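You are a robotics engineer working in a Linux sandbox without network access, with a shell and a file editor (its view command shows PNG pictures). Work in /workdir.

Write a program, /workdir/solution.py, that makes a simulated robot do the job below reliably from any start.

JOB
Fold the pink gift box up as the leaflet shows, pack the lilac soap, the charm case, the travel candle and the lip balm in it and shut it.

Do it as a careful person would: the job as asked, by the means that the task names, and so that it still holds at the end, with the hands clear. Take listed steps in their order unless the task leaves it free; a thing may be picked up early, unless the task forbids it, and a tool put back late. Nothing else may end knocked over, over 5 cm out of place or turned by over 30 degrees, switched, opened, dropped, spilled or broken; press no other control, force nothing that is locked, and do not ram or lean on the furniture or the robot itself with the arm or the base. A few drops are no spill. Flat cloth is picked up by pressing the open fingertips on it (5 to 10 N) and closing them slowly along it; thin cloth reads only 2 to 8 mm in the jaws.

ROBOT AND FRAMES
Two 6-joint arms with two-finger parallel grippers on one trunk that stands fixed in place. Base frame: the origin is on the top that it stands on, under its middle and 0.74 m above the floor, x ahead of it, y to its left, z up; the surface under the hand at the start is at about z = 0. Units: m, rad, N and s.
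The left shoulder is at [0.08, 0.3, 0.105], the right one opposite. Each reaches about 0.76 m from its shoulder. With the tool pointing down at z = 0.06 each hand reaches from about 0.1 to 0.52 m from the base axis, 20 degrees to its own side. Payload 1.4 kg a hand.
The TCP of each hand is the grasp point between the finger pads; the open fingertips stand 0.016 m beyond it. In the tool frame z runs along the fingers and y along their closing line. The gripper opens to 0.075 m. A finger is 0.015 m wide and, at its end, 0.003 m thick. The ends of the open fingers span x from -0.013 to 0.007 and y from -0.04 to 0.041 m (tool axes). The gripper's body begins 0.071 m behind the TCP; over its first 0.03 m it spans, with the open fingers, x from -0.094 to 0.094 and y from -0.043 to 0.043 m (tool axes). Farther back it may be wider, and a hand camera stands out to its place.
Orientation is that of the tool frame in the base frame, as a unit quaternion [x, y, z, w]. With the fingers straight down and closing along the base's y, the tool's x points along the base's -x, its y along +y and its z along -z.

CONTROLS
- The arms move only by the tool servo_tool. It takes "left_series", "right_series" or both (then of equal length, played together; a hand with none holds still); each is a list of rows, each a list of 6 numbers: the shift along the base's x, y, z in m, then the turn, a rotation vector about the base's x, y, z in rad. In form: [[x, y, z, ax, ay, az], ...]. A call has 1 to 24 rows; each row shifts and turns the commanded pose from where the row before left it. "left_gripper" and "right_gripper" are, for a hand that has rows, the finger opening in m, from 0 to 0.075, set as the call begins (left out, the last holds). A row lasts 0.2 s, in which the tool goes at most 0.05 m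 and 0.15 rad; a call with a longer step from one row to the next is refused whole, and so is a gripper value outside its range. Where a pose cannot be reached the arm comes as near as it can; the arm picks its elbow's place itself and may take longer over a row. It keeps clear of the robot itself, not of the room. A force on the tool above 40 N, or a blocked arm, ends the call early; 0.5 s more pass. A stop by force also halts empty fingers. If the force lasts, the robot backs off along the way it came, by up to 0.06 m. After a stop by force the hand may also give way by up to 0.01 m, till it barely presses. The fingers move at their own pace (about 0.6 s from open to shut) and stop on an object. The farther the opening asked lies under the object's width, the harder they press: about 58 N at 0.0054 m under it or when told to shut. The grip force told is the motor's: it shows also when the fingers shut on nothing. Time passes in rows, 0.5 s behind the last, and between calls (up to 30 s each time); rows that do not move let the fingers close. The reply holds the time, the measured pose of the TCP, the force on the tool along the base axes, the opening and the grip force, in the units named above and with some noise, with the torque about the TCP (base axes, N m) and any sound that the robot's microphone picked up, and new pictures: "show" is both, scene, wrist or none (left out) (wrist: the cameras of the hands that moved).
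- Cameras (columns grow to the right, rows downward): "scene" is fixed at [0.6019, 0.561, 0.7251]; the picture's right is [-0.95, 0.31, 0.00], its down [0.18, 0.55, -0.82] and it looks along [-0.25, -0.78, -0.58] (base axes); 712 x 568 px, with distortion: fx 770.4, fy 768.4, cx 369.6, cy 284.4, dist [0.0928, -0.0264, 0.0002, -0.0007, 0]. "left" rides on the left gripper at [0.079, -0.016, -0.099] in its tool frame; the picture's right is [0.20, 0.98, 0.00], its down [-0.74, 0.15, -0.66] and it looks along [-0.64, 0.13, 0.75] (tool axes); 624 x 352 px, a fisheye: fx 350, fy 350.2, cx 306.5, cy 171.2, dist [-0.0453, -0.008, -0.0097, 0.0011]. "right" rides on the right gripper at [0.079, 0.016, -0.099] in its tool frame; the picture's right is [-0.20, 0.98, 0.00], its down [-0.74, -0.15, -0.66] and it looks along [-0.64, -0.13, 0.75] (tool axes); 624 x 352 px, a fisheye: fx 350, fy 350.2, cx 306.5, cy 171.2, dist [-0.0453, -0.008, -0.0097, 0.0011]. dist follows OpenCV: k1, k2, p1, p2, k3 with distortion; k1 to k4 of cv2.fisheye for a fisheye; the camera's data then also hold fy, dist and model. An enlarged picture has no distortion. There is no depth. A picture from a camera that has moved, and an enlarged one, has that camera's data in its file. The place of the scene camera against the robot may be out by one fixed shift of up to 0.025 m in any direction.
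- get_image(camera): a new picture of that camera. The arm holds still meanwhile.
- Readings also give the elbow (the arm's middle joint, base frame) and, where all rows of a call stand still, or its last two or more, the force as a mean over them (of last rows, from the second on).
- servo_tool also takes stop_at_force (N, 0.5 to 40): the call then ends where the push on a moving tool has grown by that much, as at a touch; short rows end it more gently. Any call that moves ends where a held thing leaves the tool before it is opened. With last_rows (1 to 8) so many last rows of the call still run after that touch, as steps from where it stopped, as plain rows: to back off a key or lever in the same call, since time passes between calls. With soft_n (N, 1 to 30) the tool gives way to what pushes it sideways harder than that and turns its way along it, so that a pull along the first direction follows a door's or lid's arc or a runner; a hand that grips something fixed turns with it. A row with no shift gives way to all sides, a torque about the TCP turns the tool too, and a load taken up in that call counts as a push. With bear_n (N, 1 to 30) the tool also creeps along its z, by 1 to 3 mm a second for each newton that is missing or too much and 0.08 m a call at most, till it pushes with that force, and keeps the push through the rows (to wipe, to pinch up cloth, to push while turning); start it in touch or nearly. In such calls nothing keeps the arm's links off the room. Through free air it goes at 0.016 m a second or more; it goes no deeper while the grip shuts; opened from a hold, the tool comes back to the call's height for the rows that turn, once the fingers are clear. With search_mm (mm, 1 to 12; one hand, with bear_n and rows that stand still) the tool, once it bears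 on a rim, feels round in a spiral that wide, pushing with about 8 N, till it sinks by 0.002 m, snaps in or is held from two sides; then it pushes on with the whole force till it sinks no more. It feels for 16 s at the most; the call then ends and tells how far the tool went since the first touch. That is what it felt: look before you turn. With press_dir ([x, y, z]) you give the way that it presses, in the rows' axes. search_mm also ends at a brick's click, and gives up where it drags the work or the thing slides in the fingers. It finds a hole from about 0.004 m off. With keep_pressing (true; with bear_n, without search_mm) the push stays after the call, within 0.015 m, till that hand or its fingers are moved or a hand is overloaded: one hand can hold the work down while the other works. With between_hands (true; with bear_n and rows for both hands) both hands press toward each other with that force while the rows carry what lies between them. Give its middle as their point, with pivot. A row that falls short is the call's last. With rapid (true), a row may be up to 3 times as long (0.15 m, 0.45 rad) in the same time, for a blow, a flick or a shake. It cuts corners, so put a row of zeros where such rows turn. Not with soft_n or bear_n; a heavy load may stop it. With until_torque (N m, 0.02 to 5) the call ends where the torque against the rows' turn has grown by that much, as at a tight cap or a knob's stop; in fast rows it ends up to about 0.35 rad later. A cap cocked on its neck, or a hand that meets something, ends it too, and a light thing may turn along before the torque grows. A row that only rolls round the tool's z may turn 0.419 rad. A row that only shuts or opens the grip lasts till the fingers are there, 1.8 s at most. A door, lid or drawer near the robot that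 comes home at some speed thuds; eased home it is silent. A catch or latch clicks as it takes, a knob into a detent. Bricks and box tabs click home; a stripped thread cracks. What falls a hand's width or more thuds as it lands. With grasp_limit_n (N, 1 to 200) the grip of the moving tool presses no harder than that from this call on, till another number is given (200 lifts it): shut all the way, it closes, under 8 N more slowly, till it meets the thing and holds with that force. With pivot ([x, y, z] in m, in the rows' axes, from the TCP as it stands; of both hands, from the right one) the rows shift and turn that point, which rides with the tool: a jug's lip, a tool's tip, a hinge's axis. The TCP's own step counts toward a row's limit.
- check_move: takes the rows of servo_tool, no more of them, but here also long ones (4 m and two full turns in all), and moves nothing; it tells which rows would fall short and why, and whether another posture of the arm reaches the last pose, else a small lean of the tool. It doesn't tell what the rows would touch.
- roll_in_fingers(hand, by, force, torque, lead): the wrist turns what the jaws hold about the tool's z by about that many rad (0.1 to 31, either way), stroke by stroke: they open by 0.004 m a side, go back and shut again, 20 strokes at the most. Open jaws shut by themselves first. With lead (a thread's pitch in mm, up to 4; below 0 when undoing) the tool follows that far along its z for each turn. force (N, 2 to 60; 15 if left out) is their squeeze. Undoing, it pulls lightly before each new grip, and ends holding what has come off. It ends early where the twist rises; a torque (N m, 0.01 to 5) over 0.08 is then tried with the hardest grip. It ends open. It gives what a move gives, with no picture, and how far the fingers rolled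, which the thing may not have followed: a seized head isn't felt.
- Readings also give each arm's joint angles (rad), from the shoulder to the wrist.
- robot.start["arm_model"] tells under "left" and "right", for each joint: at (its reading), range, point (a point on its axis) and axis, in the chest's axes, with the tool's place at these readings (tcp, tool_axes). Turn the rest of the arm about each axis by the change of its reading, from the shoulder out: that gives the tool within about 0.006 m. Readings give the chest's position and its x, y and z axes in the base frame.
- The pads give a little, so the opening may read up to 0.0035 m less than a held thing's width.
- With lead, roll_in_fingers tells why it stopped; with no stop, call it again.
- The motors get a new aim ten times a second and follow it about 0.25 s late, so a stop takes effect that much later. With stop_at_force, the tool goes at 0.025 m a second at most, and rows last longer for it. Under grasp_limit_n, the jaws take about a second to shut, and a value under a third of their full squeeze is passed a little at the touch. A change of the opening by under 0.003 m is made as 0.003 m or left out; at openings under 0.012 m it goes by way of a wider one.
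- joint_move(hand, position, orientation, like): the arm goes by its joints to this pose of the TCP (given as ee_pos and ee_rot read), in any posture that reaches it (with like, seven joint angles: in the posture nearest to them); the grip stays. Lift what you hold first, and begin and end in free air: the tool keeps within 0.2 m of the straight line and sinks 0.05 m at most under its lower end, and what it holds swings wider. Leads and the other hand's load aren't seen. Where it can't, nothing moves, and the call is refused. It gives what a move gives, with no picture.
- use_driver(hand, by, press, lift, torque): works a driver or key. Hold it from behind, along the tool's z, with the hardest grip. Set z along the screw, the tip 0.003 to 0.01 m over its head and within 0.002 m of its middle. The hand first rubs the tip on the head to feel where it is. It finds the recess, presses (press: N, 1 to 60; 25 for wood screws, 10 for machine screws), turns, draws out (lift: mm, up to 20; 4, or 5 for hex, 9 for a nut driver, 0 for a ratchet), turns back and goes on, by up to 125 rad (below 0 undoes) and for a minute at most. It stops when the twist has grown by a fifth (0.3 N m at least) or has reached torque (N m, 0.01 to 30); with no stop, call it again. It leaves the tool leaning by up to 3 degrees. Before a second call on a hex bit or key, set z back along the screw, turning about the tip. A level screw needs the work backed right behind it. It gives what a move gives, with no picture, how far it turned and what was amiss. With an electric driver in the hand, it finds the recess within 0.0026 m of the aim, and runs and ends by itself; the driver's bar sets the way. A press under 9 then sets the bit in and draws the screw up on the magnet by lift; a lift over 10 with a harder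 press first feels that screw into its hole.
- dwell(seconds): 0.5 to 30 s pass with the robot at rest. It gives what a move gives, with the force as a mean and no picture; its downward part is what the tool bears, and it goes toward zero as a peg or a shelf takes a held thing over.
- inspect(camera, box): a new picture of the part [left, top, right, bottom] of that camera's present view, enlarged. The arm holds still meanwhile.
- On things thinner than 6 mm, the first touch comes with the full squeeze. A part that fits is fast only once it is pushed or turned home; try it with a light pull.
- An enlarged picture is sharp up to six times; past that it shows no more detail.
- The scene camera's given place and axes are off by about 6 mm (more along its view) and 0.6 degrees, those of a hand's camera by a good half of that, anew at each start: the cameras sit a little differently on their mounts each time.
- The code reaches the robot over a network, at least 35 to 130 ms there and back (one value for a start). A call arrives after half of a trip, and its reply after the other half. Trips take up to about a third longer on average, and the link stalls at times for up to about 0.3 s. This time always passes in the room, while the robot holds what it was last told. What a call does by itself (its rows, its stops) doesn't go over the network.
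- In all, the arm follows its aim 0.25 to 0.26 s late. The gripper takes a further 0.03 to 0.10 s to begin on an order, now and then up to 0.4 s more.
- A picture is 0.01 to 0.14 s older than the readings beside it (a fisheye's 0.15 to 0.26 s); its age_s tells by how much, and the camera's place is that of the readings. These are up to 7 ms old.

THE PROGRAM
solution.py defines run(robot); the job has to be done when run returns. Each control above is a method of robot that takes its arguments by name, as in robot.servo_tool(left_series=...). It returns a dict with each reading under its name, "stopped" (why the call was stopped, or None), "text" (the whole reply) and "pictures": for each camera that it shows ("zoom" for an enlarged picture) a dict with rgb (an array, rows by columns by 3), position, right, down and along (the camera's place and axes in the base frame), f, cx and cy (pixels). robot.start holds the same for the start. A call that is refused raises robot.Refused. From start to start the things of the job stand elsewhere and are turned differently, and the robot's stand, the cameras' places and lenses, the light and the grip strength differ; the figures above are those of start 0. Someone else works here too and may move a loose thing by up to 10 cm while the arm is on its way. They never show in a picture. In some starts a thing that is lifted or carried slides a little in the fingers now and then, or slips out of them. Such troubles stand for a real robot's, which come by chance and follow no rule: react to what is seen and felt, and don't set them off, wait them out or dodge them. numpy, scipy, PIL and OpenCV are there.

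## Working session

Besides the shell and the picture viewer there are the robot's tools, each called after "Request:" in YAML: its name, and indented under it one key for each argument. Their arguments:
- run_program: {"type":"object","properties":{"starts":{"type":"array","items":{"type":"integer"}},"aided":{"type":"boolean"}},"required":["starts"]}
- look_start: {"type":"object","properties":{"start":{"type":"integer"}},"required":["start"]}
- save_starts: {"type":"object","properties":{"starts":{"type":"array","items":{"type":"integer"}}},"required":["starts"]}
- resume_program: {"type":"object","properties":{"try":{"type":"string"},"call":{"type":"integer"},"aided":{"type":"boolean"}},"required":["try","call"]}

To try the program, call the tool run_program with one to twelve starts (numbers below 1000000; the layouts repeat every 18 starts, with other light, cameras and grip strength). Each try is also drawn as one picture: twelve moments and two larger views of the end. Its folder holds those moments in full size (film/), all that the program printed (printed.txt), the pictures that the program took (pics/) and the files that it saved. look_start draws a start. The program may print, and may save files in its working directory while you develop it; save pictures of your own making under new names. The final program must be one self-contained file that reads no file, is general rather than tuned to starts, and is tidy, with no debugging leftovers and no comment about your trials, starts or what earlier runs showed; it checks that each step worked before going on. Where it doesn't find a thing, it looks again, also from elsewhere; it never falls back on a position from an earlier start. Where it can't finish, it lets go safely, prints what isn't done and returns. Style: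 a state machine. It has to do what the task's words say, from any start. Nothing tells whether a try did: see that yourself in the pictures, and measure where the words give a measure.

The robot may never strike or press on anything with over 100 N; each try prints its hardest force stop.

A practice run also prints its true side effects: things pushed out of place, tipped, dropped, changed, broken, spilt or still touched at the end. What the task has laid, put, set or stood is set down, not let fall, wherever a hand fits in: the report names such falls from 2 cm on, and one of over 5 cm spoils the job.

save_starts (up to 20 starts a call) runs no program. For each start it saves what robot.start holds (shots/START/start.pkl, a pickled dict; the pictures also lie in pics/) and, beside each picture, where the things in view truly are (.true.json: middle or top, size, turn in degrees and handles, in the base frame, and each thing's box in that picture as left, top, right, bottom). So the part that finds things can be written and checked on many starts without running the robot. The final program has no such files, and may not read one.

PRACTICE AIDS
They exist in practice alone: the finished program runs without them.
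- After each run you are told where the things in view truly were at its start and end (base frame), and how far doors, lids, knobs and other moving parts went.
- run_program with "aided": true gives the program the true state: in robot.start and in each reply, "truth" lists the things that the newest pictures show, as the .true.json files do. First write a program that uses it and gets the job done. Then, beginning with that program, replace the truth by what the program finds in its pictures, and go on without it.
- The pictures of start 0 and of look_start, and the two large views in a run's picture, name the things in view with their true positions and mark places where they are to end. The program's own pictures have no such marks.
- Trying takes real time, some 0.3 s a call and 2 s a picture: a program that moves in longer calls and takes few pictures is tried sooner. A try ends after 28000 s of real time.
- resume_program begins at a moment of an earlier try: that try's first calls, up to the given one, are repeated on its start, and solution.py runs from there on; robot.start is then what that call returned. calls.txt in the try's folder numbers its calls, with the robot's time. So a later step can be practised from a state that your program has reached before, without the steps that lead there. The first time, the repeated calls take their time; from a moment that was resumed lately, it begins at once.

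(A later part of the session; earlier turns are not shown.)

```bash
cd /workdir && cat src/h_job.py
```

```text
# ---------------------------------------------------------------- the job

CALIBRATION = [vec(-0.45, 0.4, 1.55, 1.2, -0.5, -1.2), vec(0.2, 0.1, 2.25, 1.3, -1.25, -1.65),
               vec(0.15, -0.2, 2.4, 1.1, -1.2, -0.45), vec(-1, -0.05, 1.95, 1.2, 0.05, 1.8),
               vec(-0.9, 0.2, 1.7, 1.2, 0.35, 0.6)]
FRONT, LID = ["front", "top", "inner"], ["back", "lid", "tuck"]
SIDES = {"left": "side+", "right": "side-"}
WINGS = {"right": "wing+", "left": "wing-"}
SIDE_GRIPS = [edge_grip(name, 0.033, s * X, 0, 15) for name in SIDES.values() for s in (1, -1)]
WALL_GRIPS = SIDE_GRIPS + [front_grip(Y), front_grip(-Y)]

# Each ear's hand, and how far it is overbent. The ear of the side that no hand holds while the
# front is rolled is bent less, so that it springs against the front wall.
EARS = {"back ear+": ("left", 175), "front ear+": ("left", 135),
        "back ear-": ("right", 175), "front ear-": ("right", 175)}

# The angles that the locked front wall holds.
LOCKED = {"top": 86, "inner": 94, "side+": 89.5, "side-": 89.5, "front ear+": 90, "front ear-": 90}

# The shapes in which the front and the lid can come to rest, from open to shut.
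FRONT_SHAPES = [
    {**dict(zip(FRONT, angles)), "side+": 69, "side-": 69, "front ear+": 68, "front ear-": 80}
    for angles in ((0, 0, 0), (42, 0, 0), (50, 20, 15), (50, 33, 35), (51, 40, 63))
] + [{**LOCKED, "front": 89.3}]
LID_SHAPES = [dict(zip(LID, angles)) for angles in (
    (17, 1, 44), (46, 3, 44), (46, 25, 44), (48, 40, 60), (88, 92, 86))]

# Each gift's place in the box: x, y and heading.
SLOTS = {"lilac soap": (-0.005, 0.05, 0), "charm case": (0.015, -0.052, 90),
         "travel candle": (-0.035, -0.01, 0), "lip balm": (0.019, -0.0035, 90)}

# Corners of the floor that the lid's flaps leave free, and of each gift's share of it.
FLOOR = (-0.066, -0.083), (0.046, 0.082)
ZONES = {"lilac soap": ((-0.06, 0.016), (0.046, 0.082)),
         "charm case": ((-0.016, -0.083), (0.046, -0.025)),
         "travel candle": ((-0.066, -0.045), (-0.005, 0.02)), "lip balm": FLOOR}

# Where to start again after trouble in a state, if not at that state itself.
RESTARTS = {"clear_table": "survey", "centre_blank": "survey", "fold_side": "lift_sides",
            "raise_front": "check_front", "roll_front": "check_front", "scoop_front": "check_front",
            "pinch_front": "check_front", "lock_front": "check_front",
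            "crease_wings": "fold_wing",
            "raise_lid": "check_lid", "tuck_in": "check_lid", "press_home": "check_lid"}

# What is in doubt at such a new start: the creases, and the shapes that the box may have.
DOUBTS = {"lift_sides": (SIDES.values(), []), "fold_ear": (EARS, []),
          "check_front": ([], FRONT_SHAPES), "fold_tuck": (LID, []),
          "fold_wing": (WINGS.values(), []), "check_lid": ([], LID_SHAPES)}

# How often a state may be entered, where that is not twelve times.
PATIENCE = {"clear_table": 20, "overhang": 16, "pack": 28}


def springs_to(angle):
    """The angle at which a crease comes to rest after it has been bent so far."""
    return 0.533 * (angle - 9) + 2


class Job(Packer):
    """The states. Each looks whether its work is done, does one piece of it if not, and
    gives the name of the state that comes next."""

    def __init__(self, robot):
        super().__init__(robot)
        self.packed, self.flush = [], False
        self.state, self.failed, self.trouble, self.visits = "survey", None, None, Counter()

    def survey(self):
        self.pose_arms(HANDS, HIGH_UP * vec(1, 1, 1, 1, 0, 0))
        self.pose_arms(HANDS, HIGH_UP)
        views = [self.picture("scene")]
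        self.tracker.locate(views)
        self.tracker.observe(views, 0.03, 8)
        views += self.scan(HIGH_UP)
        self.gifts = {}
        self.note_gifts(views, GIFTS)
        self.spots, self.edge = free_spots(views[1:]), front_edge(views[1:])
        self.arms.bounds = CELLS[0, bare_table(views[1:]).sum(0) > 25, 1][[0, -1]]
        return "clear_table"

    def clear_table(self):
        self.seek(GIFTS)
        for name, place in self.gifts.items():
            if abs(place[1, 3]) < WORK_WIDTH:
                self.park(name, relay=True)
                return "clear_table"
        return "centre_blank"

    def park(self, name, relay=False):
        """Carries a gift out of the work area, or else relays it to the hand that can."""
        others = [place[:3, 3] for other, place in self.gifts.items() if other != name]
        spots = [spot for spot in self.spots if all(norm(spot - other) > 0.1 for other in others)]
        aside = [spot for spot in spots if abs(spot[1]) > WORK_WIDTH + 0.02]
        aside.sort(key=lambda spot: norm((spot[0] - 0.22, abs(spot[1]) - 0.55))
                   + 0.1 * norm(spot - self.gifts[name][:3, 3]))
        midway = sorted(spots + [self.box.centre + CARD / 2 * Z],
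                        key=lambda spot: norm(spot - 0.27 * X)) if relay else []
        for spot in aside[:20] + midway[:1]:
            hand = "left" if spot[1] > 0 else "right"
            targets = [place for place in turned(pose(spot), 45) if abs(spot[1]) < WORK_WIDTH
                       or self.easiest(hand, turned(place, GIFTS[name].period), 26)[0] > 0.1]
            if targets and self.plan(name, targets, ANY_LEAN)[0] > 0.01:
                return self.carry(name, targets, ANY_LEAN)
        raise Trouble(f"there is no place to put the {name} aside")

    def centre_blank(self):
        middle = apply(self.box.place, -0.045 * X)
        if abs(middle[1]) < 0.09:
            return "calibrate"
        hand = "left" if middle[1] > 0 else "right"
        spot = middle + max(0.0, 0.24 - middle[0]) * X
        self.make_way(hand)
        self.drag({hand: spot}, pose(vec(0.26 - spot[0], -1.1 * spot[1], 0)) @ self.box.place)
        self.look()
        return "centre_blank"

    def calibrate(self):
        """Learns the arms' errors from pictures of the blank in several postures."""
        self.look()
        for hand in HANDS:
            self.make_way(hand)
            for posture in CALIBRATION:
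                self.pose_arms([hand], posture)
                self.glance(hand)
        for view in self.views:
            self.tracker.correct(view)
        self.edge = front_edge(self.views)
        return "overhang"

    def overhang(self):
        """Slides the blank until its front ears stand out over the table's edge."""
        goal = lying(self.edge - 0.022, 0, 0)
        miss = difference(self.box.place, goal)
        if abs(miss[0]) + 0.12 * abs(miss[5]) < 0.024 and abs(miss[1]) < 0.03:
            return "lift_sides"
        swing = np.clip(deg(miss[5]), -60, 60)
        if abs(swing) > 35:
            goal = lying(0.25, 0, self.box.heading + swing) @ pose(0.04 * X)
        middle = apply(self.box.place, -0.04 * X)
        middle[0] += np.clip(0.22 - middle[0], 0, 0.05)
        self.drag({hand: middle + 0.1 * s * about(Z, -swing / 2) @ Y
                   for hand, s in HANDS.items()}, goal)
        self.look()
        return "overhang"

    def lift_sides(self):
        """Bends the side walls by their front ears, far enough to be gripped themselves."""
        flat = {hand: name for hand, name in SIDES.items() if self.box.angles[name] < 25}
        if not flat:
            return "fold_side"
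        if not near(self.box.place, lying(self.edge - 0.022, 0, 0), 0.04, 12):
            return "overhang"
        grips = {hand: edge_grip(name, 0.033, -X, -0.088, 22) for hand, name in flat.items()}

        def bent(box, angle):
            return box.folded(dict.fromkeys(flat.values(), angle))

        if len(flat) == 1:
            self.make_way(*flat)
        self.slide_on(grips, bent(self.box, 25), sink=0.007)
        self.clamp(grips, bent(self.box, 25).raised(0.002))
        home = self.box.placed(lying(0.3, 0, 0))
        self.guide(bent(home, 45).raised(0.002), bent(home, 84), bent(home, springs_to(84)))
        for hand in flat:
            self.release(hand, 0.03)
        self.tracker.expect(self.box, flat.values())
        self.look()
        return "lift_sides"

    def fold_side(self):
        for hand, name in SIDES.items():
            if self.box.angles[name] < 62:
                s = HANDS[hand]
                self.take(hand, edge_grip(name, 0.04, -X, 0, 15), 0.03)
                self.guide(self.box.placed(lying(0.3, 0.03 * s, -8 * s)).folded({name: 138}))
                self.guide(self.box.placed(lying(0.29, 0, 0)).folded({name: 74}))
                self.release(hand)
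                self.tracker.expect(self.box, [name])
                self.look()
                return "fold_side"
        return "fold_ear"

    def fold_ear(self):
        due = [name for name, (_, most) in EARS.items()
               if self.box.angles[name] < springs_to(most) - 22]
        if not due:
            return "raise_front"
        name, panel = due[0], PANELS[due[0]]
        hand, most = EARS[name]
        station = lying(0.29, 0, 8 * HANDS[hand])
        if not near(self.box.place, station, 0.06, 24):
            self.shift_box(station, SIDE_GRIPS)
            return "fold_ear"
        grip = name, fingertip(panel.hinge + 0.038 * panel.outward,
                               tool_axes(-HANDS[hand] * Y, -panel.outward))

        def within_reach(box, angles, margin):
            for angle in angles:
                if self.arms.ease(hand, on(box.folded({name: angle}), grip)) > margin:
                    return box.folded({name: angle})
            raise Trouble(f"the {name} is out of reach")

        self.take(hand, grip, shape=within_reach(self.box, np.arange(self.box.angles[name], 90, 5), 0.15))
        bent = within_reach(self.box.placed(station), range(most, 100, -5), 0)
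        rest = springs_to(bent.angles[name] - 12)
        self.guide(bent)
        self.guide(bent.placed(lying(0.28, 0, 0)).folded({name: rest + 10}))
        self.release(hand)
        self.tracker.expect(self.box.folded({name: rest}), [name])
        self.look()
        return "fold_ear"

    def raise_front(self):
        """The right hand tips the box by a side wall, so that the left can grip the front."""
        wall, edge = edge_grip("side-", 0.033, -X, 0.04, 28), edge_grip("inner", 0.03, Y, 0.025, 20)
        if self.arms.ease("right", on(self.box, wall), on(self.box, wall) @ pose(-0.05 * Z)) < 0.03:
            self.shift_box(lying(0.29, 0, 20), SIDE_GRIPS)
            return "raise_front"
        self.take("right", wall)
        flat = self.box.placed(lying(0.265, 0, 66)).folded({"side-": 80})
        if sum(self.box.angles[name] for name in FRONT) > 35:
            self.guide(flat.raised(0.003), flat)
            self.guide(flat.folded({"side-": 94}), right=("base", -14))
            return "roll_front" if self.box.angles["inner"] < 25 else "scoop_front"
        tipped = flat.placed(flat.place @ motion(vec(0, 0, 0, rad(-24), 0, 0), 0.11 * Y))
        self.guide(flat.raised(0.004), tipped.folded({"side-": 75}))
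        self.slide_on({"left": edge}, flat.folded({"front": 30}), run_in=0.05)
        self.guide(flat)
        self.clamp({"left": edge}, flat.folded({"front": 30}))
        self.guide(flat.folded({"front": 80, "side-": 76}), right=("base", -10), left=("front", 3))
        self.guide(flat.folded({"front": 80, "side-": 94}), flat.folded({"front": 92, "side-": 94}),
                   right=("base", -12), left=("front", 3.5))
        self.guide(self.box.folded({"front": 50}), right=("base", -14))
        self.release("left")
        self.tracker.expect(self.box.folded({"front": 42}), ["front"])
        self.glance("left")
        return "roll_front"

    def straddle(self, point, tilt, offset, force):
        """Joint aims for one left fingertip at a point, the jaws open across the front wall."""
        tool = fingertip(point, about(Y, tilt) @ tool_axes(-Z, Y, 20), offset)
        return self.arms.solve("left", self.box.place @ tool, self.box.place[:3, :3] @ force)

    def roll_front(self):
        """While the right hand holds the box, the left rolls the inner wall over the ears."""
        rolled, opening = max(10, self.box.angles["top"] + self.box.angles["inner"]), 0.052

        def push(front, roll, force, gap=0.0):
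            top = min(68, max(roll / 2, roll - 12))
            frame = Box(lying(0, 0, 0), {"front": front, "top": top, "inner": roll - top}).frames["inner"]
            return self.straddle(
                apply(frame, vec(0.144, 0.045, -CARD / 2 - gap)),
                np.interp(roll + front, (50, 100, 140, 215), (12, 25, 25, 4)), -opening / 2 - 0.002,
                force * frame[:3, 2] - min(force, np.interp(roll, (40, 85, 125), (0, 1.2, 5.5))) * X)

        def roll(angles, force):
            self.arms.play({"left": [push(90, max(angle, rolled), force) for angle in angles]},
                           pace=0.012)

        self.arms.play({"left": self.arms.route("left", push(self.box.angles["front"], rolled, 0, 0.03),
                                                self.clearance())}, {"left": opening}, rest=1)
        self.glance("left")
        start = self.box.angles["front"]
        if start + rolled < 38:
            raise Trouble("the front wall is not up")
        self.arms.play({"left": [push(start + share * (90 - start), rolled, 2.5 * share)
                                 for share in np.linspace(0, 1, 5)]}, pace=0.02)
        roll((25, 40, 55), 5)
        roll((70, 88), 7)
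        # Easing off lets an ear that the wall has dragged along slide back under the wall's top.
        for angles, force in (((78,), 2), ((95,), 7), ((85,), 2), ((105, 125), 7)) * 3:
            roll(angles, force)
        if apply(self.arms.tool("left"), vec(0, -opening / 2, TIP))[2] > 0.05:
            raise Trouble("an ear is in the inner wall's way")
        return "pinch_front"

    def scoop_front(self):
        """Takes up a front that was rolled and has sprung open: one finger lifts it from behind."""
        def push(front, tilt, opening, force, gap=0.0):
            frame = Box(lying(0, 0, 0), {"front": front}).frames["front"]
            return self.straddle(apply(frame, vec(0.097, 0.045, -CARD / 2)) + gap * X, tilt,
                                 opening / 2, force * frame[:3, 2])

        self.arms.play({"left": self.arms.route("left", push(45, 50, 0.07, 0, 0.04),
                                                self.clearance())}, {"left": 0.07})
        self.arms.play({"left": [push(front, 50, 0.07, (front - 45) / 7)
                                 for front in (45, 60, 75, 90)]}, pace=0.015)
        self.arms.play({"left": [push(90, 50, 0.04, 6.5)]}, {"left": 0.04}, may_slip=True)
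        for tilt in (35, 15, -5):
            self.arms.play({"left": [push(90, tilt, 0.04, 6.5)]}, pace=0.012, may_slip=True)
        return "pinch_front"

    def pinch_front(self):
        """The left jaws squeeze the inner wall down against the front wall."""
        def pinch(width, height, load, squeeze=FULL_SQUEEZE):
            aim = self.straddle(vec(0.0682, 0.045, height), -2, max(width, 0.01) / 2,
< truncated lines 297-313 >
...de-": angle}), self.grips["right"])
        self.arms.play({"right": [self.arms.solve("right", tool, -12 * Z,
                                                  torque * self.box.place[:3, 0])]}, may_slip=True)

    def lock_front(self):
        """While the left hand pinches the wall, the right presses on it until the tabs click."""
        spot = fingertip(vec(0.0545, -0.072, 0.045), tool_axes(vec(0.25, 0.25, -1), about(Z, 160) @ X))
        if "right" in self.grips:
            self.release("right", 0.024)
            self.rise("right", height=0.025)
        self.arms.travel({"right": pose(0.018 * Z) @ self.box.place @ spot}, {"right": 0}, 0.045, 1)
        self.tracker.expect(self.box.folded({**LOCKED, "front": 90, "top": 68, "inner": 112}))
        self.glance("right")
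        tool, way = self.box.place @ spot, 0.12 * self.box.place[:3, 0] - Z
        self.arms.settle({"right": pose(0.012 * Z) @ tool})

        def press(force):
            self.arms.play({"right": [self.arms.solve("right", tool, force * way)]},
                           pace=0.012, rest=1, may_slip=True)
            if (self.arms.tool("right") - tool)[2, 3] < -0.018:
                raise Trouble("the finger is not on the wall")

        # Should the finger skid off the wall, the left hand keeps its hold for the next press.
        with suppress(Trouble):
            for force in (3, 12, 20, 25):
                press(force)
            # The pads hold the inner wall back, so they let go of it while it is being pressed.
            self.arms.play({"left": [self.arms.joints("left")]}, {"left": 0.0135}, rest=4,
                           may_slip=True)
            self.arms.grip({"left": 0.02 if self.arms.clicks else 0})
            press(29)
            press(0)
        self.rise("right", height=0.06)
        if not self.arms.clicks and self.visits["lock_front"] % 4:
            self.arms.play({"left": [self.arms.aim["left"]]}, {"left": 0}, may_slip=True, squeeze=3)
            return "lock_front"
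        self.release("left", 0.03 if self.arms.clicks else 0.05)
        self.tracker.expect(self.box.folded(LOCKED), shapes=[] if self.arms.clicks else FRONT_SHAPES)
        self.look()
        return "check_front"

    def check_front(self):
        if self.box.angles["front"] < 78 or not self.arms.clicks:
            self.arms.clicks = 0
            return "raise_front"
        self.tracker.locked = FRONT_SHAPES[-1]
        return "fold_tuck"

    def fold_tuck(self):
        """The left hand tips the box by its front, so that the right can grip the lid's flap."""
        if self.box.angles["tuck"] > 30 and self.box.angles["back"] > 9:
            return "fold_wing"
        wall, edge = front_grip(Y), edge_grip("tuck", 0.027, Y, 0, 25)
        flat = self.box.placed(lying(0.27, 0.08, 108))
        self.take("left", wall)
        self.guide(flat.raised(0.003),
                   flat.placed(flat.place @ motion(vec(0, 0, 0, 0, rad(6), 0), 0.068 * X)))
        self.slide_on({"right": edge}, self.box.folded({"tuck": 20}))
        self.guide(flat)
        self.clamp({"right": edge}, flat.folded({"tuck": 25, "back": 4}))
        self.guide(flat.folded({"tuck": 95, "back": 1}),
                   flat.folded({"tuck": 30, "lid": 8, "back": 64}))
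        self.guide(flat.folded({"tuck": 48, "lid": 2, "back": 22}))
        self.release("right")
        self.release("left")
        self.tracker.expect(flat.folded({"tuck": 44, "lid": 1, "back": 17}), ["back", "tuck"])
        self.look()
        return "fold_tuck"

    def fold_wing(self):
        for hand, name in WINGS.items():
            if self.box.angles[name] < 50:
                station = lying(0.15, 0, 180)
                if not near(self.box.place, station, 0.03, 10):
                    self.shift_box(station, WALL_GRIPS)
                    return "fold_wing"
                grips = {hand: edge_grip(name, 0.028, X, -0.015, 20)}
                shape = self.box.folded({name: max(20, self.box.angles[name])})
                self.make_way(hand)
                self.slide_on(grips, shape, sink=0.006)
                self.clamp(grips, shape)
                self.guide(shape.placed(lying(0.17, 0, 180 - 12 * HANDS[hand])).folded({name: 135}))
                self.guide(shape.placed(station).folded({name: 75}))
                self.release(hand)
                self.tracker.expect(self.box.folded({name: 67}), [name])
                self.look()
                return "fold_wing"
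        return "crease_wings"

    def crease_wings(self):
        """Both hands iron the wings flat on the lid, so that they spring back to upright."""
        if min(self.box.angles[name] for name in WINGS.values()) > 82:
            return "pack"
        if not near(self.box.place, lying(0.15, 0, 180), 0.04, 12):
            self.shift_box(lying(0.15, 0, 180), WALL_GRIPS)
            return "crease_wings"
        opening, flat = 0.036, self.box.folded({"back": 0, "lid": 0})

        def finger(hand, box, inward, height):
            spot = vec(-0.181, -HANDS[hand] * (0.087 - inward), height)
            axes = box.place[:3, :3] @ about(X, 22 * HANDS[hand]) @ tool_axes(-Z, X, 10)
            return fingertip(apply(box.frames["lid"], spot), axes, HANDS[hand] * opening / 2)

        self.arms.travel({hand: finger(hand, self.box, -0.032, 0.06) for hand in HANDS},
                         dict.fromkeys(HANDS, opening), self.clearance())
        for *where, squeeze, load in ((self.box, -0.028, 0.021, 0, 0), (self.box, -0.003, 0.021, 1.8, 0),
                                      (flat, 0, 0.021, 2, 0), (flat, 0.01, 0.017, 4.5, 2),
                                      (flat, 0.025, 0, 4, 7)):
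            self.arms.play({hand: [self.arms.solve(hand, finger(hand, *where),
                                                   squeeze * s * flat.place[:3, 1] - load * Z)]
                            for hand, s in HANDS.items()}, pace=0.015)
        self.rise(*HANDS, height=0.07)
        self.tracker.expect(self.box.folded(dict.fromkeys(WINGS.values(), 89)), WINGS.values())
        self.look()
        return "crease_wings"

    def pack(self):
        station = lying(0.27, 0.085, 95)
        if not near(self.box.place, station, 0.035, 10):
            self.shift_box(station, WALL_GRIPS)
            return "pack"
        self.gifts = {name: place for name, place in self.gifts.items() if not self.by_box(place)}
        self.note_gifts(self.views, GIFTS, in_box=True)
        self.seek(GIFTS)
        if all(self.lies_in(name, FLOOR) for name in GIFTS):
            self.packed = list(GIFTS)
            return "raise_lid"
        self.packed = [name for name in GIFTS if self.lies_in(name, ZONES[name])]
        due = [name for name in GIFTS if name not in self.packed]
        targets = turned(self.box.place @ lying(*SLOTS[due[0]]), 180)
        if self.plan(due[0], targets, BOX_LEAN)[0] < 0.02:
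            self.park(due[0])
        else:
            self.carry(due[0], targets, BOX_LEAN)
        self.tracker.expect(self.box)
        self.look()
        return "pack"

    def lies_in(self, name, zone):
        outline = apply(invert(self.box.place) @ self.gifts[name], GIFTS[name].rings[1])[:, :2]
        excess = max((zone[0] - outline).max(), (outline - zone[1]).max())
        return excess < (0.003 if name in self.packed else 0)

    def poke(self, hand, point, pitch, force=ORIGIN, opening=0.0):
        """Joint aims for the lower fingertip at a point, the hand coming from its end of the box."""
        along = vec(-HANDS[hand] * np.cos(rad(pitch)), 0, -np.sin(rad(pitch)))
        tool = fingertip(point, tool_axes(along, Y, 12), HANDS[hand] * opening / 2)
        return self.arms.solve(hand, self.box.place @ tool, self.box.place[:3, :3] @ force)

    def raise_lid(self):
        """The right fingertip swings back wall and lid up; the left hand steadies the box."""
        def push(back, lid, pitch, radius):
            frame = Box(np.eye(4), {"back": back, "lid": lid}).frames["lid"]
            return self.poke("right", apply(frame, vec(-0.109 - radius, 0, -CARD)), pitch,
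                             0.14 / max(radius, 0.04) * frame[:3, 2])

        def lead(*points):
            self.arms.play({"left": [self.poke("left", vec(x, 0, z), pitch)
                                     for x, z, pitch in points]}, {"left": 0}, rest=1)

        self.take("left", front_grip(Y), 0.022)
        self.guide(self.box.placed(lying(0.28, 0.09, 95)))
        self.pose_arms(["right"], LOOKOUT)
        self.glance("right")
        under = [self.poke("right", vec(x, 0, 0.012), 25) for x in (-0.28, -0.24, -0.2)]
        self.arms.play({"right": self.arms.route("right", under[0], self.clearance())},
                       {"right": 0}, 0.048)
        lid = self.box.angles["lid"]
        if lid < 15:
            self.arms.play({"right": under + [push(back, 5, 18, 0.085)
                                              for back in (20, 35, 50, 65, 80, 90)]}, pace=0.025)
            self.arms.play({"right": [push(70, 0, 18, 0.085)]})
            swing = [push(90, *step) for step in (
                (5, 18, 0.09), (20, 25, 0.09), (35, 35, 0.085), (50, 45, 0.08))]
        else:
            # A creased lid gives way before the back wall does, so the push begins low down.
            swing = under + [push(*step) for step in (
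                (45, lid, 18, 0.024), (60, lid + 5, 18, 0.022), (75, lid + 10, 25, 0.022),
                (88, 50, 35, 0.022), (88, 52, 42, 0.055))]
        self.release("left", 0.022)
        self.arms.play({"left": [self.poke("left", vec(0.1, 0, 0.07), 65)]})
        lead((0.1, 0.04, 40), (0.068, 0.028, 35))
        self.arms.play({"right": swing + [push(90, 60, 50, 0.075)]}, pace=0.02)
        lead((0.115, 0.05, 40), (0.115, 0.13, 55))
        self.tracker.expect(self.box.folded({"back": 91, "lid": 54}))
        self.glance("left")
        return "tuck_in"

    def tuck_in(self):
        """One left finger folds the flap in behind the front, and the other then shuts the lid.

        The right hand backs the box meanwhile.
        """
        opening = 0.04

        def push(lid, tuck, pitch, force, gap=0.0):
            frame = Box(np.eye(4), {"back": 88, "lid": lid, "tuck": tuck}).frames["tuck"]
            return self.poke("left", apply(frame, vec(-0.2533, 0, -CARD / 2 - gap)), pitch,
                             force * (frame[:3, 2] - 0.2 * Z), opening)

        def steady(force):
            return self.poke("right", vec(-0.07, 0, 0.032), 25, force * X)

        lid = self.box.angles["back"] + self.box.angles["lid"] - 88
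        if not (self.box_seen and 42 < lid < 70):
            raise Trouble("the lid is not over the box")
        self.arms.play({"left": [push(lid, 45, 55, 0, 0.025), push(lid + 5, 60, 55, 1.5)]},
                       {"left": opening}, 0.02)
        self.arms.play({"right": [self.poke("right", vec(x, 0, z), pitch) for x, z, pitch in (
            (-0.05, 0.09, 40), (-0.1, 0.09, 30), (-0.1, 0.032, 25))] + [steady(1)]}, pace=0.025)
        steps = [(push(*step), step[-1]) for step in (
            (66, 80, 45, 4), (68, 104, 40, 5.7), (74, 104, 40, 5.7), (81, 102, 45, 5))]
        steps += [(self.poke("left", vec(x, 0, z), pitch, vec(-force, 0, -load), opening), force)
                  for x, z, pitch, force, load in (
                      (0.05, 0.05, 65, 4.5, 2), (0.054, 0.05, 80, 3, 2.5), (0.066, 0.052, 88, 0, 2),
                      (0.078, 0.05, 90, 0, 2.5), (0.078, 0.043, 90, 0, 4))]
        for aim, force in steps:
            self.arms.play({"left": [aim], "right": [steady(max(1, force))]}, pace=0.012,
                           may_slip=True)
        self.rise("left")
        self.release("right", 0)
        self.tracker.expect(self.box.folded(LID_SHAPES[-1]), shapes=LID_SHAPES)
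        self.look()
        return "check_lid"

    def press_home(self):
        """Two fingertips press the lid flush with the front wall, and feel that it gets there."""
        spot = fingertip(vec(0.0575, 0, 0.0445), tool_axes(vec(0.08, 0, -1), about(Z, -12) @ X))
        tool = self.box.place @ spot
        self.arms.travel({"left": pose(0.025 * Z) @ tool}, {"left": 0.02}, self.clearance())
        self.arms.settle({"left": pose(0.025 * Z) @ tool})
        self.arms.play({"left": [self.arms.solve("left", tool, -force * Z) for force in (0, 18)]},
                       pace=0.012, rest=3)
        self.flush = (self.arms.tool("left") - tool)[2, 3] < 0.008
        self.rise("left")
        self.tracker.expect(self.box, shapes=LID_SHAPES)
        self.look()
        return "check_lid"

    def check_lid(self):
        if self.box.angles["back"] + self.box.angles["lid"] < 155:
            self.flush = False
            return "raise_lid"
        return "done" if self.flush else "press_home"

    def let_go(self):
        """Sets down what is carried, frees the hands and lifts them clear."""
        if self.load:
            _, hand, lean, source = self.load
            if self.arms.width(hand) > 0.015:
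                if not near(self.arms.tool(hand), grasp(source, lean), 0.02, 10):
                    self.ferry(source)
                self.arms.lower(hand, grasp(source, lean))
                self.unload()
            self.load = None
        for hand in list(self.grips):
            self.release(hand, 0.03)
        self.rise(*HANDS, height=0.06)

    def recover(self):
        """Lets go, finds the box anew and goes back to the start of the step that failed."""
        state = RESTARTS.get(self.failed, self.failed)
        self.misses, self.attempt = self.misses + self.attempt, []
        self.let_go()
        if state != "survey":
            box = Box(lying(*self.box.centre[:2], self.box.heading), self.rested)
            self.tracker.expect(box, *DOUBTS.get(state, ()))
            self.look()
        return state

    def step(self):
        try:
            return getattr(self, self.state)()
        except (Trouble, self.robot.Refused) as trouble:
            self.trouble = trouble
            if self.state != "recover":
                self.failed = self.state
            return "recover"

    def give_up(self):
        state = self.failed if self.state == "recover" else self.state
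        missing = ", ".join(name for name in GIFTS if name not in self.packed) or "none"
        print(f"Not done: the box is not shut. Stopped at '{state.replace('_', ' ')}' "
              f"({self.trouble or 'no progress'}). Gifts not packed: {missing}.")
        for _ in range(3):
            try:
                return self.let_go()
            except (Trouble, self.robot.Refused):
                continue

    def work(self):
        while self.state != "done":
            self.visits[self.state] += 1
            if self.visits[self.state] > PATIENCE.get(self.state, 12):
                return self.give_up()
            self.state = self.step()


def run(robot):
    Job(robot).work()
```

```bash
cd /workdir && sed -n 292,318p src/h_job.py; cat src/z_dev.py tmp/x_inject.py; cat dry.py
```

```text
    def pinch_front(self):
        """The left jaws squeeze the inner wall down against the front wall."""
        def pinch(width, height, load, squeeze=FULL_SQUEEZE):
            aim = self.straddle(vec(0.0682, 0.045, height), -2, max(width, 0.01) / 2,
                                vec(-2, 0, -load))
            self.arms.play({"left": [aim]}, {"left": width}, 0.012, 1, True, squeeze)

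        pinch(0.029, 0.012, 3)
        pinch(0.029, 0.004, 10)
        # Prising the side outward makes its ear lift the wall's top, and the tabs off the base.
        self.hold_side(86, 0.5)
        for width in (0.018, 0):
            pinch(width, 0.005, 4)
        if not 0.006 < self.arms.width("left") < 0.012:
            raise Trouble("the inner wall does not come down")
        self.hold_side(89, 0)
        pinch(0, 0.008, 0, squeeze=3)
        return "lock_front"

    def hold_side(self, angle, torque):
        tool = on(self.box.folded({"side-": angle}), self.grips["right"])
        self.arms.play({"right": [self.arms.solve("right", tool, -12 * Z,
                                                  torque * self.box.place[:3, 0])]}, may_slip=True)

    def lock_front(self):
        """While the left hand pinches the wall, the right presses on it until the tabs click."""
import zlib,builtins,pickle,base64,traceback,time
_f=open('out.txt','w')
def say(*a): builtins.print(*a,file=_f,flush=True)
class Spy:
    def __init__(s,r): s.r=r; s.start=r.start; s.Refused=r.Refused; s.n=0; s.log=[]; s.true=None; s.T={}; s.clock=0; s.see(r.start); s.npic=0
    def see(s,r):
        if r.get('truth'):
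            s.true=truebox(r['truth'],s.true); s.T.update({t['name']:t for t in r['truth']})
        s.clock=r.get('clock',s.clock)
    def __getattr__(s,name):
        def call(**k):
            r=getattr(s.r,name)(**k); s.n+=1; s.see(r); s.npic+=name in('get_image','inspect')
            s.log.append((s.n,name,k,{'where':[(f.name,f.lineno) for f in traceback.extract_stack() if f.filename==run.__code__.co_filename][:-1],**{a:b for a,b in r.items() if a!='pictures'}}))
            if name in('servo_tool','dwell'):
                for l in r['text'].split('\n'):
                    if not any(w in l[:22] for w in ('clock','ee_pos','ee_rot','wrist_force','moment','grip_width','grasp_force','joint angles','elbow:','chest','joints allow','mean force','stops so far','stopped in')): say('  >>',s.n,l[-120:])
            return r
        return call
def plain(b): return b and (b.place,b.angles)
def gap(b,t):
    d=difference(t.place,b.place); return '%+.0f %+.0f %+.1f'%(d[0]*1e3,d[1]*1e3,deg(d[5]))+''.join(' %s %.0f/%.0f'%(SHORT[n],b.angles[n],t.angles[n]) for n in CREASES if abs(b.angles[n]-t.angles[n])>9)
class Dev(Job):
    def __init__(s,robot):
        super().__init__(robot); s.looks=[]; s.snaps=[]; s.scene=None; s.pics={}; t=s.tracker; observe=t.observe
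        def watched(views,span,swing):
            s.looks.append(dict(n=s.robot.n,pics=[v.number for v in views],span=span,swing=swing,loose=set(t.loose),guess=plain(t.box),true=plain(s.robot.true),errors=t.errors.copy(),spread=t.spread.copy(),state=s.state))
            q=observe(views,span,swing); s.looks[-1].update(q=q,found=plain(t.box))
            if s.robot.true: say('  . look',s.robot.n,''.join(v.name[0] for v in views),'q%.2f'%q,gap(t.box,s.robot.true))
            return q
        t.observe=watched
    def picture(s,c):
        v=super().picture(c); v.number=s.robot.npic-1; s.pics[v.number]=dict(n=s.robot.n,cam=c,joints=v.joints,balance=v.balance,camera=v.camera,T={n:t for n,t in s.robot.T.items() if n in GIFTS}); return v
    def note(s,tag=''):
        r=s.arms.reply
        say('  ',s.robot.n,tag,boxstr(s.robot.true),'| w %.1f %.1f'%(r['left_grip_width']*1e3,r['right_grip_width']*1e3),'F',*[np.round(r[h+'_wrist_force']).astype(int).tolist() for h in HANDS])
    def zoom(s,half=0.16,P=(0,0,0.02)):
        s.scene=s.scene or s.picture('scene'); P=apply((s.robot.true or s.box).place,vec(*P)); c=s.scene.project(P); w=half*s.scene.lens['f']/norm(P-s.scene.eye)
        b=[int(x) for x in (max(0,c[0]-w),max(0,c[1]-w*.8),min(712,c[0]+w),min(568,c[1]+w*.8))]
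        if b[2]-b[0]>30 and b[3]-b[1]>30: s.robot.inspect(camera='scene',box=b)
    def gifterr(s,n):
        t=s.robot.T.get(n); return n[:5]+(' none' if n not in s.gifts else ' ?' if not t else ' %s'%np.round((s.gifts[n][:2,3]-t['centre'][:2])*1e3).astype(int).tolist())
    def note_gifts(s,views,names,in_box=False):
        super().note_gifts(views,names,in_box); say('  . gifts',*map(s.gifterr,names))
    def carry(s,name,*a):
        super().carry(name,*a); say('  . put',s.gifterr(name),s.gifts[name][:2,3].round(2),s.robot.true and name in s.robot.T and ((apply(invert(s.robot.true.place),vec(*s.robot.T[name]['centre']))[:2]-SLOTS[name][:2])*1e3).round())
    def pick(s,view,name,lean,source):
        super().pick(view,name,lean,source); say('  . pick',view.name[0],lean,'level %.0f'%(s.load[3][2,3]*1e3))
    def snap(s):
        t=s.tracker
        s.snaps.append((s.robot.n,pickle.dumps({**{k:v for k,v in s.__dict__.items() if k not in('robot','tracker','arms','looks','snaps','scene','pics','trouble','views')},'aim':dict(s.arms.aim),'clicks':s.arms.clicks,'locked':t.locked,'squeeze':dict(s.arms.squeeze),'bounds':s.arms.bounds,'errors':t.errors,'spread':t.spread,'box':plain(s.box),'true':plain(s.robot.true),'T':s.robot.T})))
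    def step(s):
        s.snap()
        if s.state==LAST or s.robot.clock>float(OPT.get('until',1e9)): raise KeyboardInterrupt
        say('==',s.state,s.robot.n,'t%.0f'%s.robot.clock,boxstr(s.robot.true)); return super().step()
    def recover(s):
        say('!! TROUBLE',s.trouble,[f.name for f in traceback.extract_tb(s.trouble.__traceback__)][1:]); s.note(); s.zoom()
        s.troubles=getattr(s,'troubles',0)+1
        if s.troubles>int(OPT.get('troubles',4)): raise KeyboardInterrupt
        return super().recover()
def run(robot):
    spy=Spy(robot); j=Dev(spy)
    if SNAP:
        _,n,b=min(SNAP,key=lambda x:abs(x[0]+0.6-spy.clock)); spy.n+=n; spy.log=[(spy.n,*spy.log[0][1:])]; say('resumed',n,spy.clock)
        d=pickle.loads(zlib.decompress(base64.b64decode(b))); j.arms.bounds=d.pop('bounds',(-1,1)); j.arms.aim=d.pop('aim'); j.arms.clicks=d.pop('clicks'); j.tracker.locked=d.pop('locked',{**LOCKED,'front':89.3} if j.arms.clicks else {}); j.arms.squeeze=d.pop('squeeze',dict.fromkeys(HANDS,0)); j.tracker.errors=d.pop('errors'); j.tracker.spread=d.pop('spread'); j.tracker.box=Box(*d.pop('box')); t=d.pop('true'); spy.true=t and Box(*t); spy.T=d.pop('T'); j.__dict__.update(d)
        j.state=FIRST or j.state; j.troubles=0
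    try: j.work()
    except KeyboardInterrupt: pass
    except Exception: say('!! CRASH',traceback.format_exc(-4)[-900:])
    j.snap(); say('== END',j.state,spy.n,'t%.0f'%spy.clock,boxstr(spy.true))
    try: j.zoom()
    finally: pickle.dump(dict(log=spy.log,looks=j.looks,snaps=j.snaps,pics=j.pics),open('log.pkl','wb'))

LAYOUTS={0:(.261,-.298),1:(.237,-.318),2:(.262,.269),3:(.201,.117),4:(.279,-.375),5:(.322,.24),6:(.252,-.288),7:(.265,-.342),8:(.298,-.315),9:(.259,-.22),10:(.21,-.174),11:(.256,.297),12:(.247,.28),13:(.268,-.167),14:(.262,-.3),15:(.198,.074),16:(.178,.081),17:(.227,-.205)}
YAWS=[85,75,-110,85,-18,116,116,66,94,57,74,118,116,103,105,91,-94,65]
def layout(s):
    t=[t for t in s.robot.start['truth'] if t['name']=='pink gift box'][0]
    return min(LAYOUTS,key=lambda k:norm(vec(*LAYOUTS[k])-t['centre'][:2])+0.002*abs(YAWS[k]-t['yaw']))
def lock_front(s):
    if layout(s) in eval(OPT.get('lockfail','()')) and s.visits['lock_front']==1: raise Trouble('INJECTED')
    return Job.lock_front(s)
def tuck_in(s):
    k=eval(OPT.get('lidfail','{}')).get(layout(s))
    if k is not None and s.visits['tuck_in']==1:
        play=s.arms.play; left=[k]
        def counted(*a,**kw):
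            left[0]-=1
            if left[0]<0: del s.arms.play; raise Trouble('INJECTED')
            return play(*a,**kw)
        s.arms.play=counted
    return Job.tuck_in(s)
Dev.lock_front=lock_front; Dev.tuck_in=tuck_in
# kinematic dry run of solution.py (dev build): python3 dry.py [start]
import sys,os,numpy as np; sys.path.insert(0,'/workdir'); from util import load,truth
os.chdir('/workdir/tmp'); G={}; exec(compile(open('/workdir/solution.py').read(),'/workdir/solution.py','exec'),G); globals().update({k:v for k,v in G.items() if k[0]!='_'})
exec(open('/workdir/guard.py').read())
OWN={('motor','mast'):.062,('body','mast'):.045,('cam','mast'):.045,('wrist','mast'):.066,('motor','upper'):.094,('motor','foot'):.11,('body','upper'):.09,('body','foot'):.105,('cam','upper'):.065,('cam','foot'):.068}
st=int(sys.argv[1]) if len(sys.argv)>1 else 15
LOW=[]
class Fake:
    Refused=KeyError
    def __init__(s):
        s.start=load(st); s.start['truth']=list(truth(st).values()); s.t=0; s.w={h:.075 for h in HANDS}; s.low=9
        s.T={h:pose(s.start[h+'_ee_pos'],Rotation.from_quat(s.start[h+'_ee_rot']).as_matrix()) for h in HANDS}
        if SNAP: s.T={h:forward(h,q)[0] for h,q in pickle.loads(base64.b64decode(SNAP))['aim'].items()}; s.start.pop('truth')
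    def rep(s):
        r=dict(stopped=None,text='clock',clock=s.t,heard='click')
        for h in HANDS: r.update({h+'_ee_pos':s.T[h][:3,3],h+'_ee_rot':Rotation.from_matrix(s.T[h][:3,:3]).as_quat(),h+'_grip_width':max(s.w[h],.008),h+'_wrist_force':[0,0,0]})
        return r
    def dwell(s,seconds): s.t+=seconds; return s.rep()
    def get_image(s,camera): return dict(pictures=s.start['pictures'])
    def inspect(s,**k): return {}
    def servo_tool(s,**k):
        n=max(len(k.get(h+'_series',())) for h in HANDS); W={}
        for i in range(n):
            for h in HANDS:
                s.w[h]=k.get(h+'_gripper',s.w[h])
                if h+'_series' not in k: continue
                row=np.array(k[h+'_series'][i]); assert norm(row[:3])<=.05 and norm(row[3:])<=.15,row
                s.T[h]=motion(row,s.T[h][:3,3])@s.T[h]; q=inverse(h,s.T[h]); LOW.append((h,q,[f.name for f in traceback.extract_stack()[5:6]]))
                if apply(s.T[h],HAND_HULL[2:])[:,2].min()<-0.013 and traceback.extract_stack()[5].name!='lift_sides': W['low',h]=round(float(min(W.get(('low',h),9),apply(s.T[h],HAND_HULL[2:])[:,2].min())),3)
                if slack(q)<0.001: W['tight',h]=q.round(2)
                if room(h,q)<0.004: W[h,"room"]=round(min(float(room(h,q)),W.get((h,"room"),9)),3)
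                for kk,d in ():
                    if d<OWN[kk]: W[h,kk]=round(min(float(d),W.get((h,kk),9)),3)
            R=dict(motor=.04,body=.025,cam=.025,wrist=.05,fore=.04)
            for kk,d in dists(*[inverse(h,s.T[h]) for h in HANDS]).items():
                d=float(d-R[kk[0]]-R[kk[1]])
                if d<0.025: W[kk]=round(min(d,W.get(kk,9)),3)
        if W and (len(sys.argv)<4 or traceback.extract_stack()[5].name not in('roll_front','raise_front','lock_front')): G['say']('   warn',[f.name for f in traceback.extract_stack()[5:-3]],W)
        s.t+=.6+.2*n; return s.rep()
TR=truth(st); TB=truebox(TR.values()); EDGE=float(sys.argv[2]) if len(sys.argv)>2 else 0.42
if 'lilac soap' not in TR: TR['lilac soap']=dict(centre=[.2,-.2,.013],yaw=30)
G['Bench'].glance=lambda s,*h,**k:[]; Dev.zoom=Dev.note=lambda s,*a,**k:None; Tracker.observe=lambda s,*a:1; Tracker.locate=lambda s,v:s.expect(TB); G['front_edge']=lambda v:EDGE
y0=TB.centre[1]; bare=((CELLS[...,0]<EDGE)&(abs(CELLS[...,1]-y0)<0.65)).astype(np.uint8); G['bare_table']=lambda v:bare
def ng(s,v,names,in_box=False): s.gifts.update({n:pose((*TR[n]['centre'][:2],0),about(Z,TR[n]['yaw']+90)) for n in names if not in_box}); s.gifts.update(PUT)
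PUT={}; _c=Dev.carry
def cc(s,n,*a): _c(s,n,*a); PUT[n]=s.gifts[n]
Dev.carry=cc
Dev.note_gifts=ng; Dev.check_load=lambda s:None; Dev.sight=lambda s,h,n,p,t:p
_l=Arms.lower; Arms.lower=lambda s,h,t:_l(s,h,t)*0
if 'SEED' in os.environ:
    ti=Tracker.__init__
    def init(s):
        ti(s); g=np.random.default_rng(int(os.environ['SEED']))
        for k in (0,18): s.errors[k:k+6]=rad(g.normal(size=6)*vec(.6,.5,1.2,2.8,1.8,3.2))
    Tracker.__init__=init
if 'FERRY' in os.environ:
    _fe=Dev.ferry
    def fe(s,t):
        n,h,l,so=s.load; k=len(LOW); _fe(s,t); print(n,h,l,so[:2,3].round(2),round(bearing(so[:,0])),'->',t[:2,3].round(2),round(bearing(t[:,0])),' '.join('%d,%d,%d'%tuple(s.tracker.tool(h,q)[:3,3]*100) for _,q,_ in LOW[k::3]))
    Dev.ferry=fe
F=Fake(); G['run'](F); pickle.dump(LOW,open('low.pkl','wb'))
print(''.join(l for l in dict.fromkeys(open('out.txt')) if len(sys.argv)<4 and not l.startswith('  .') or l[:4] in('   w','!! T','!! C','== E')),end='')
```

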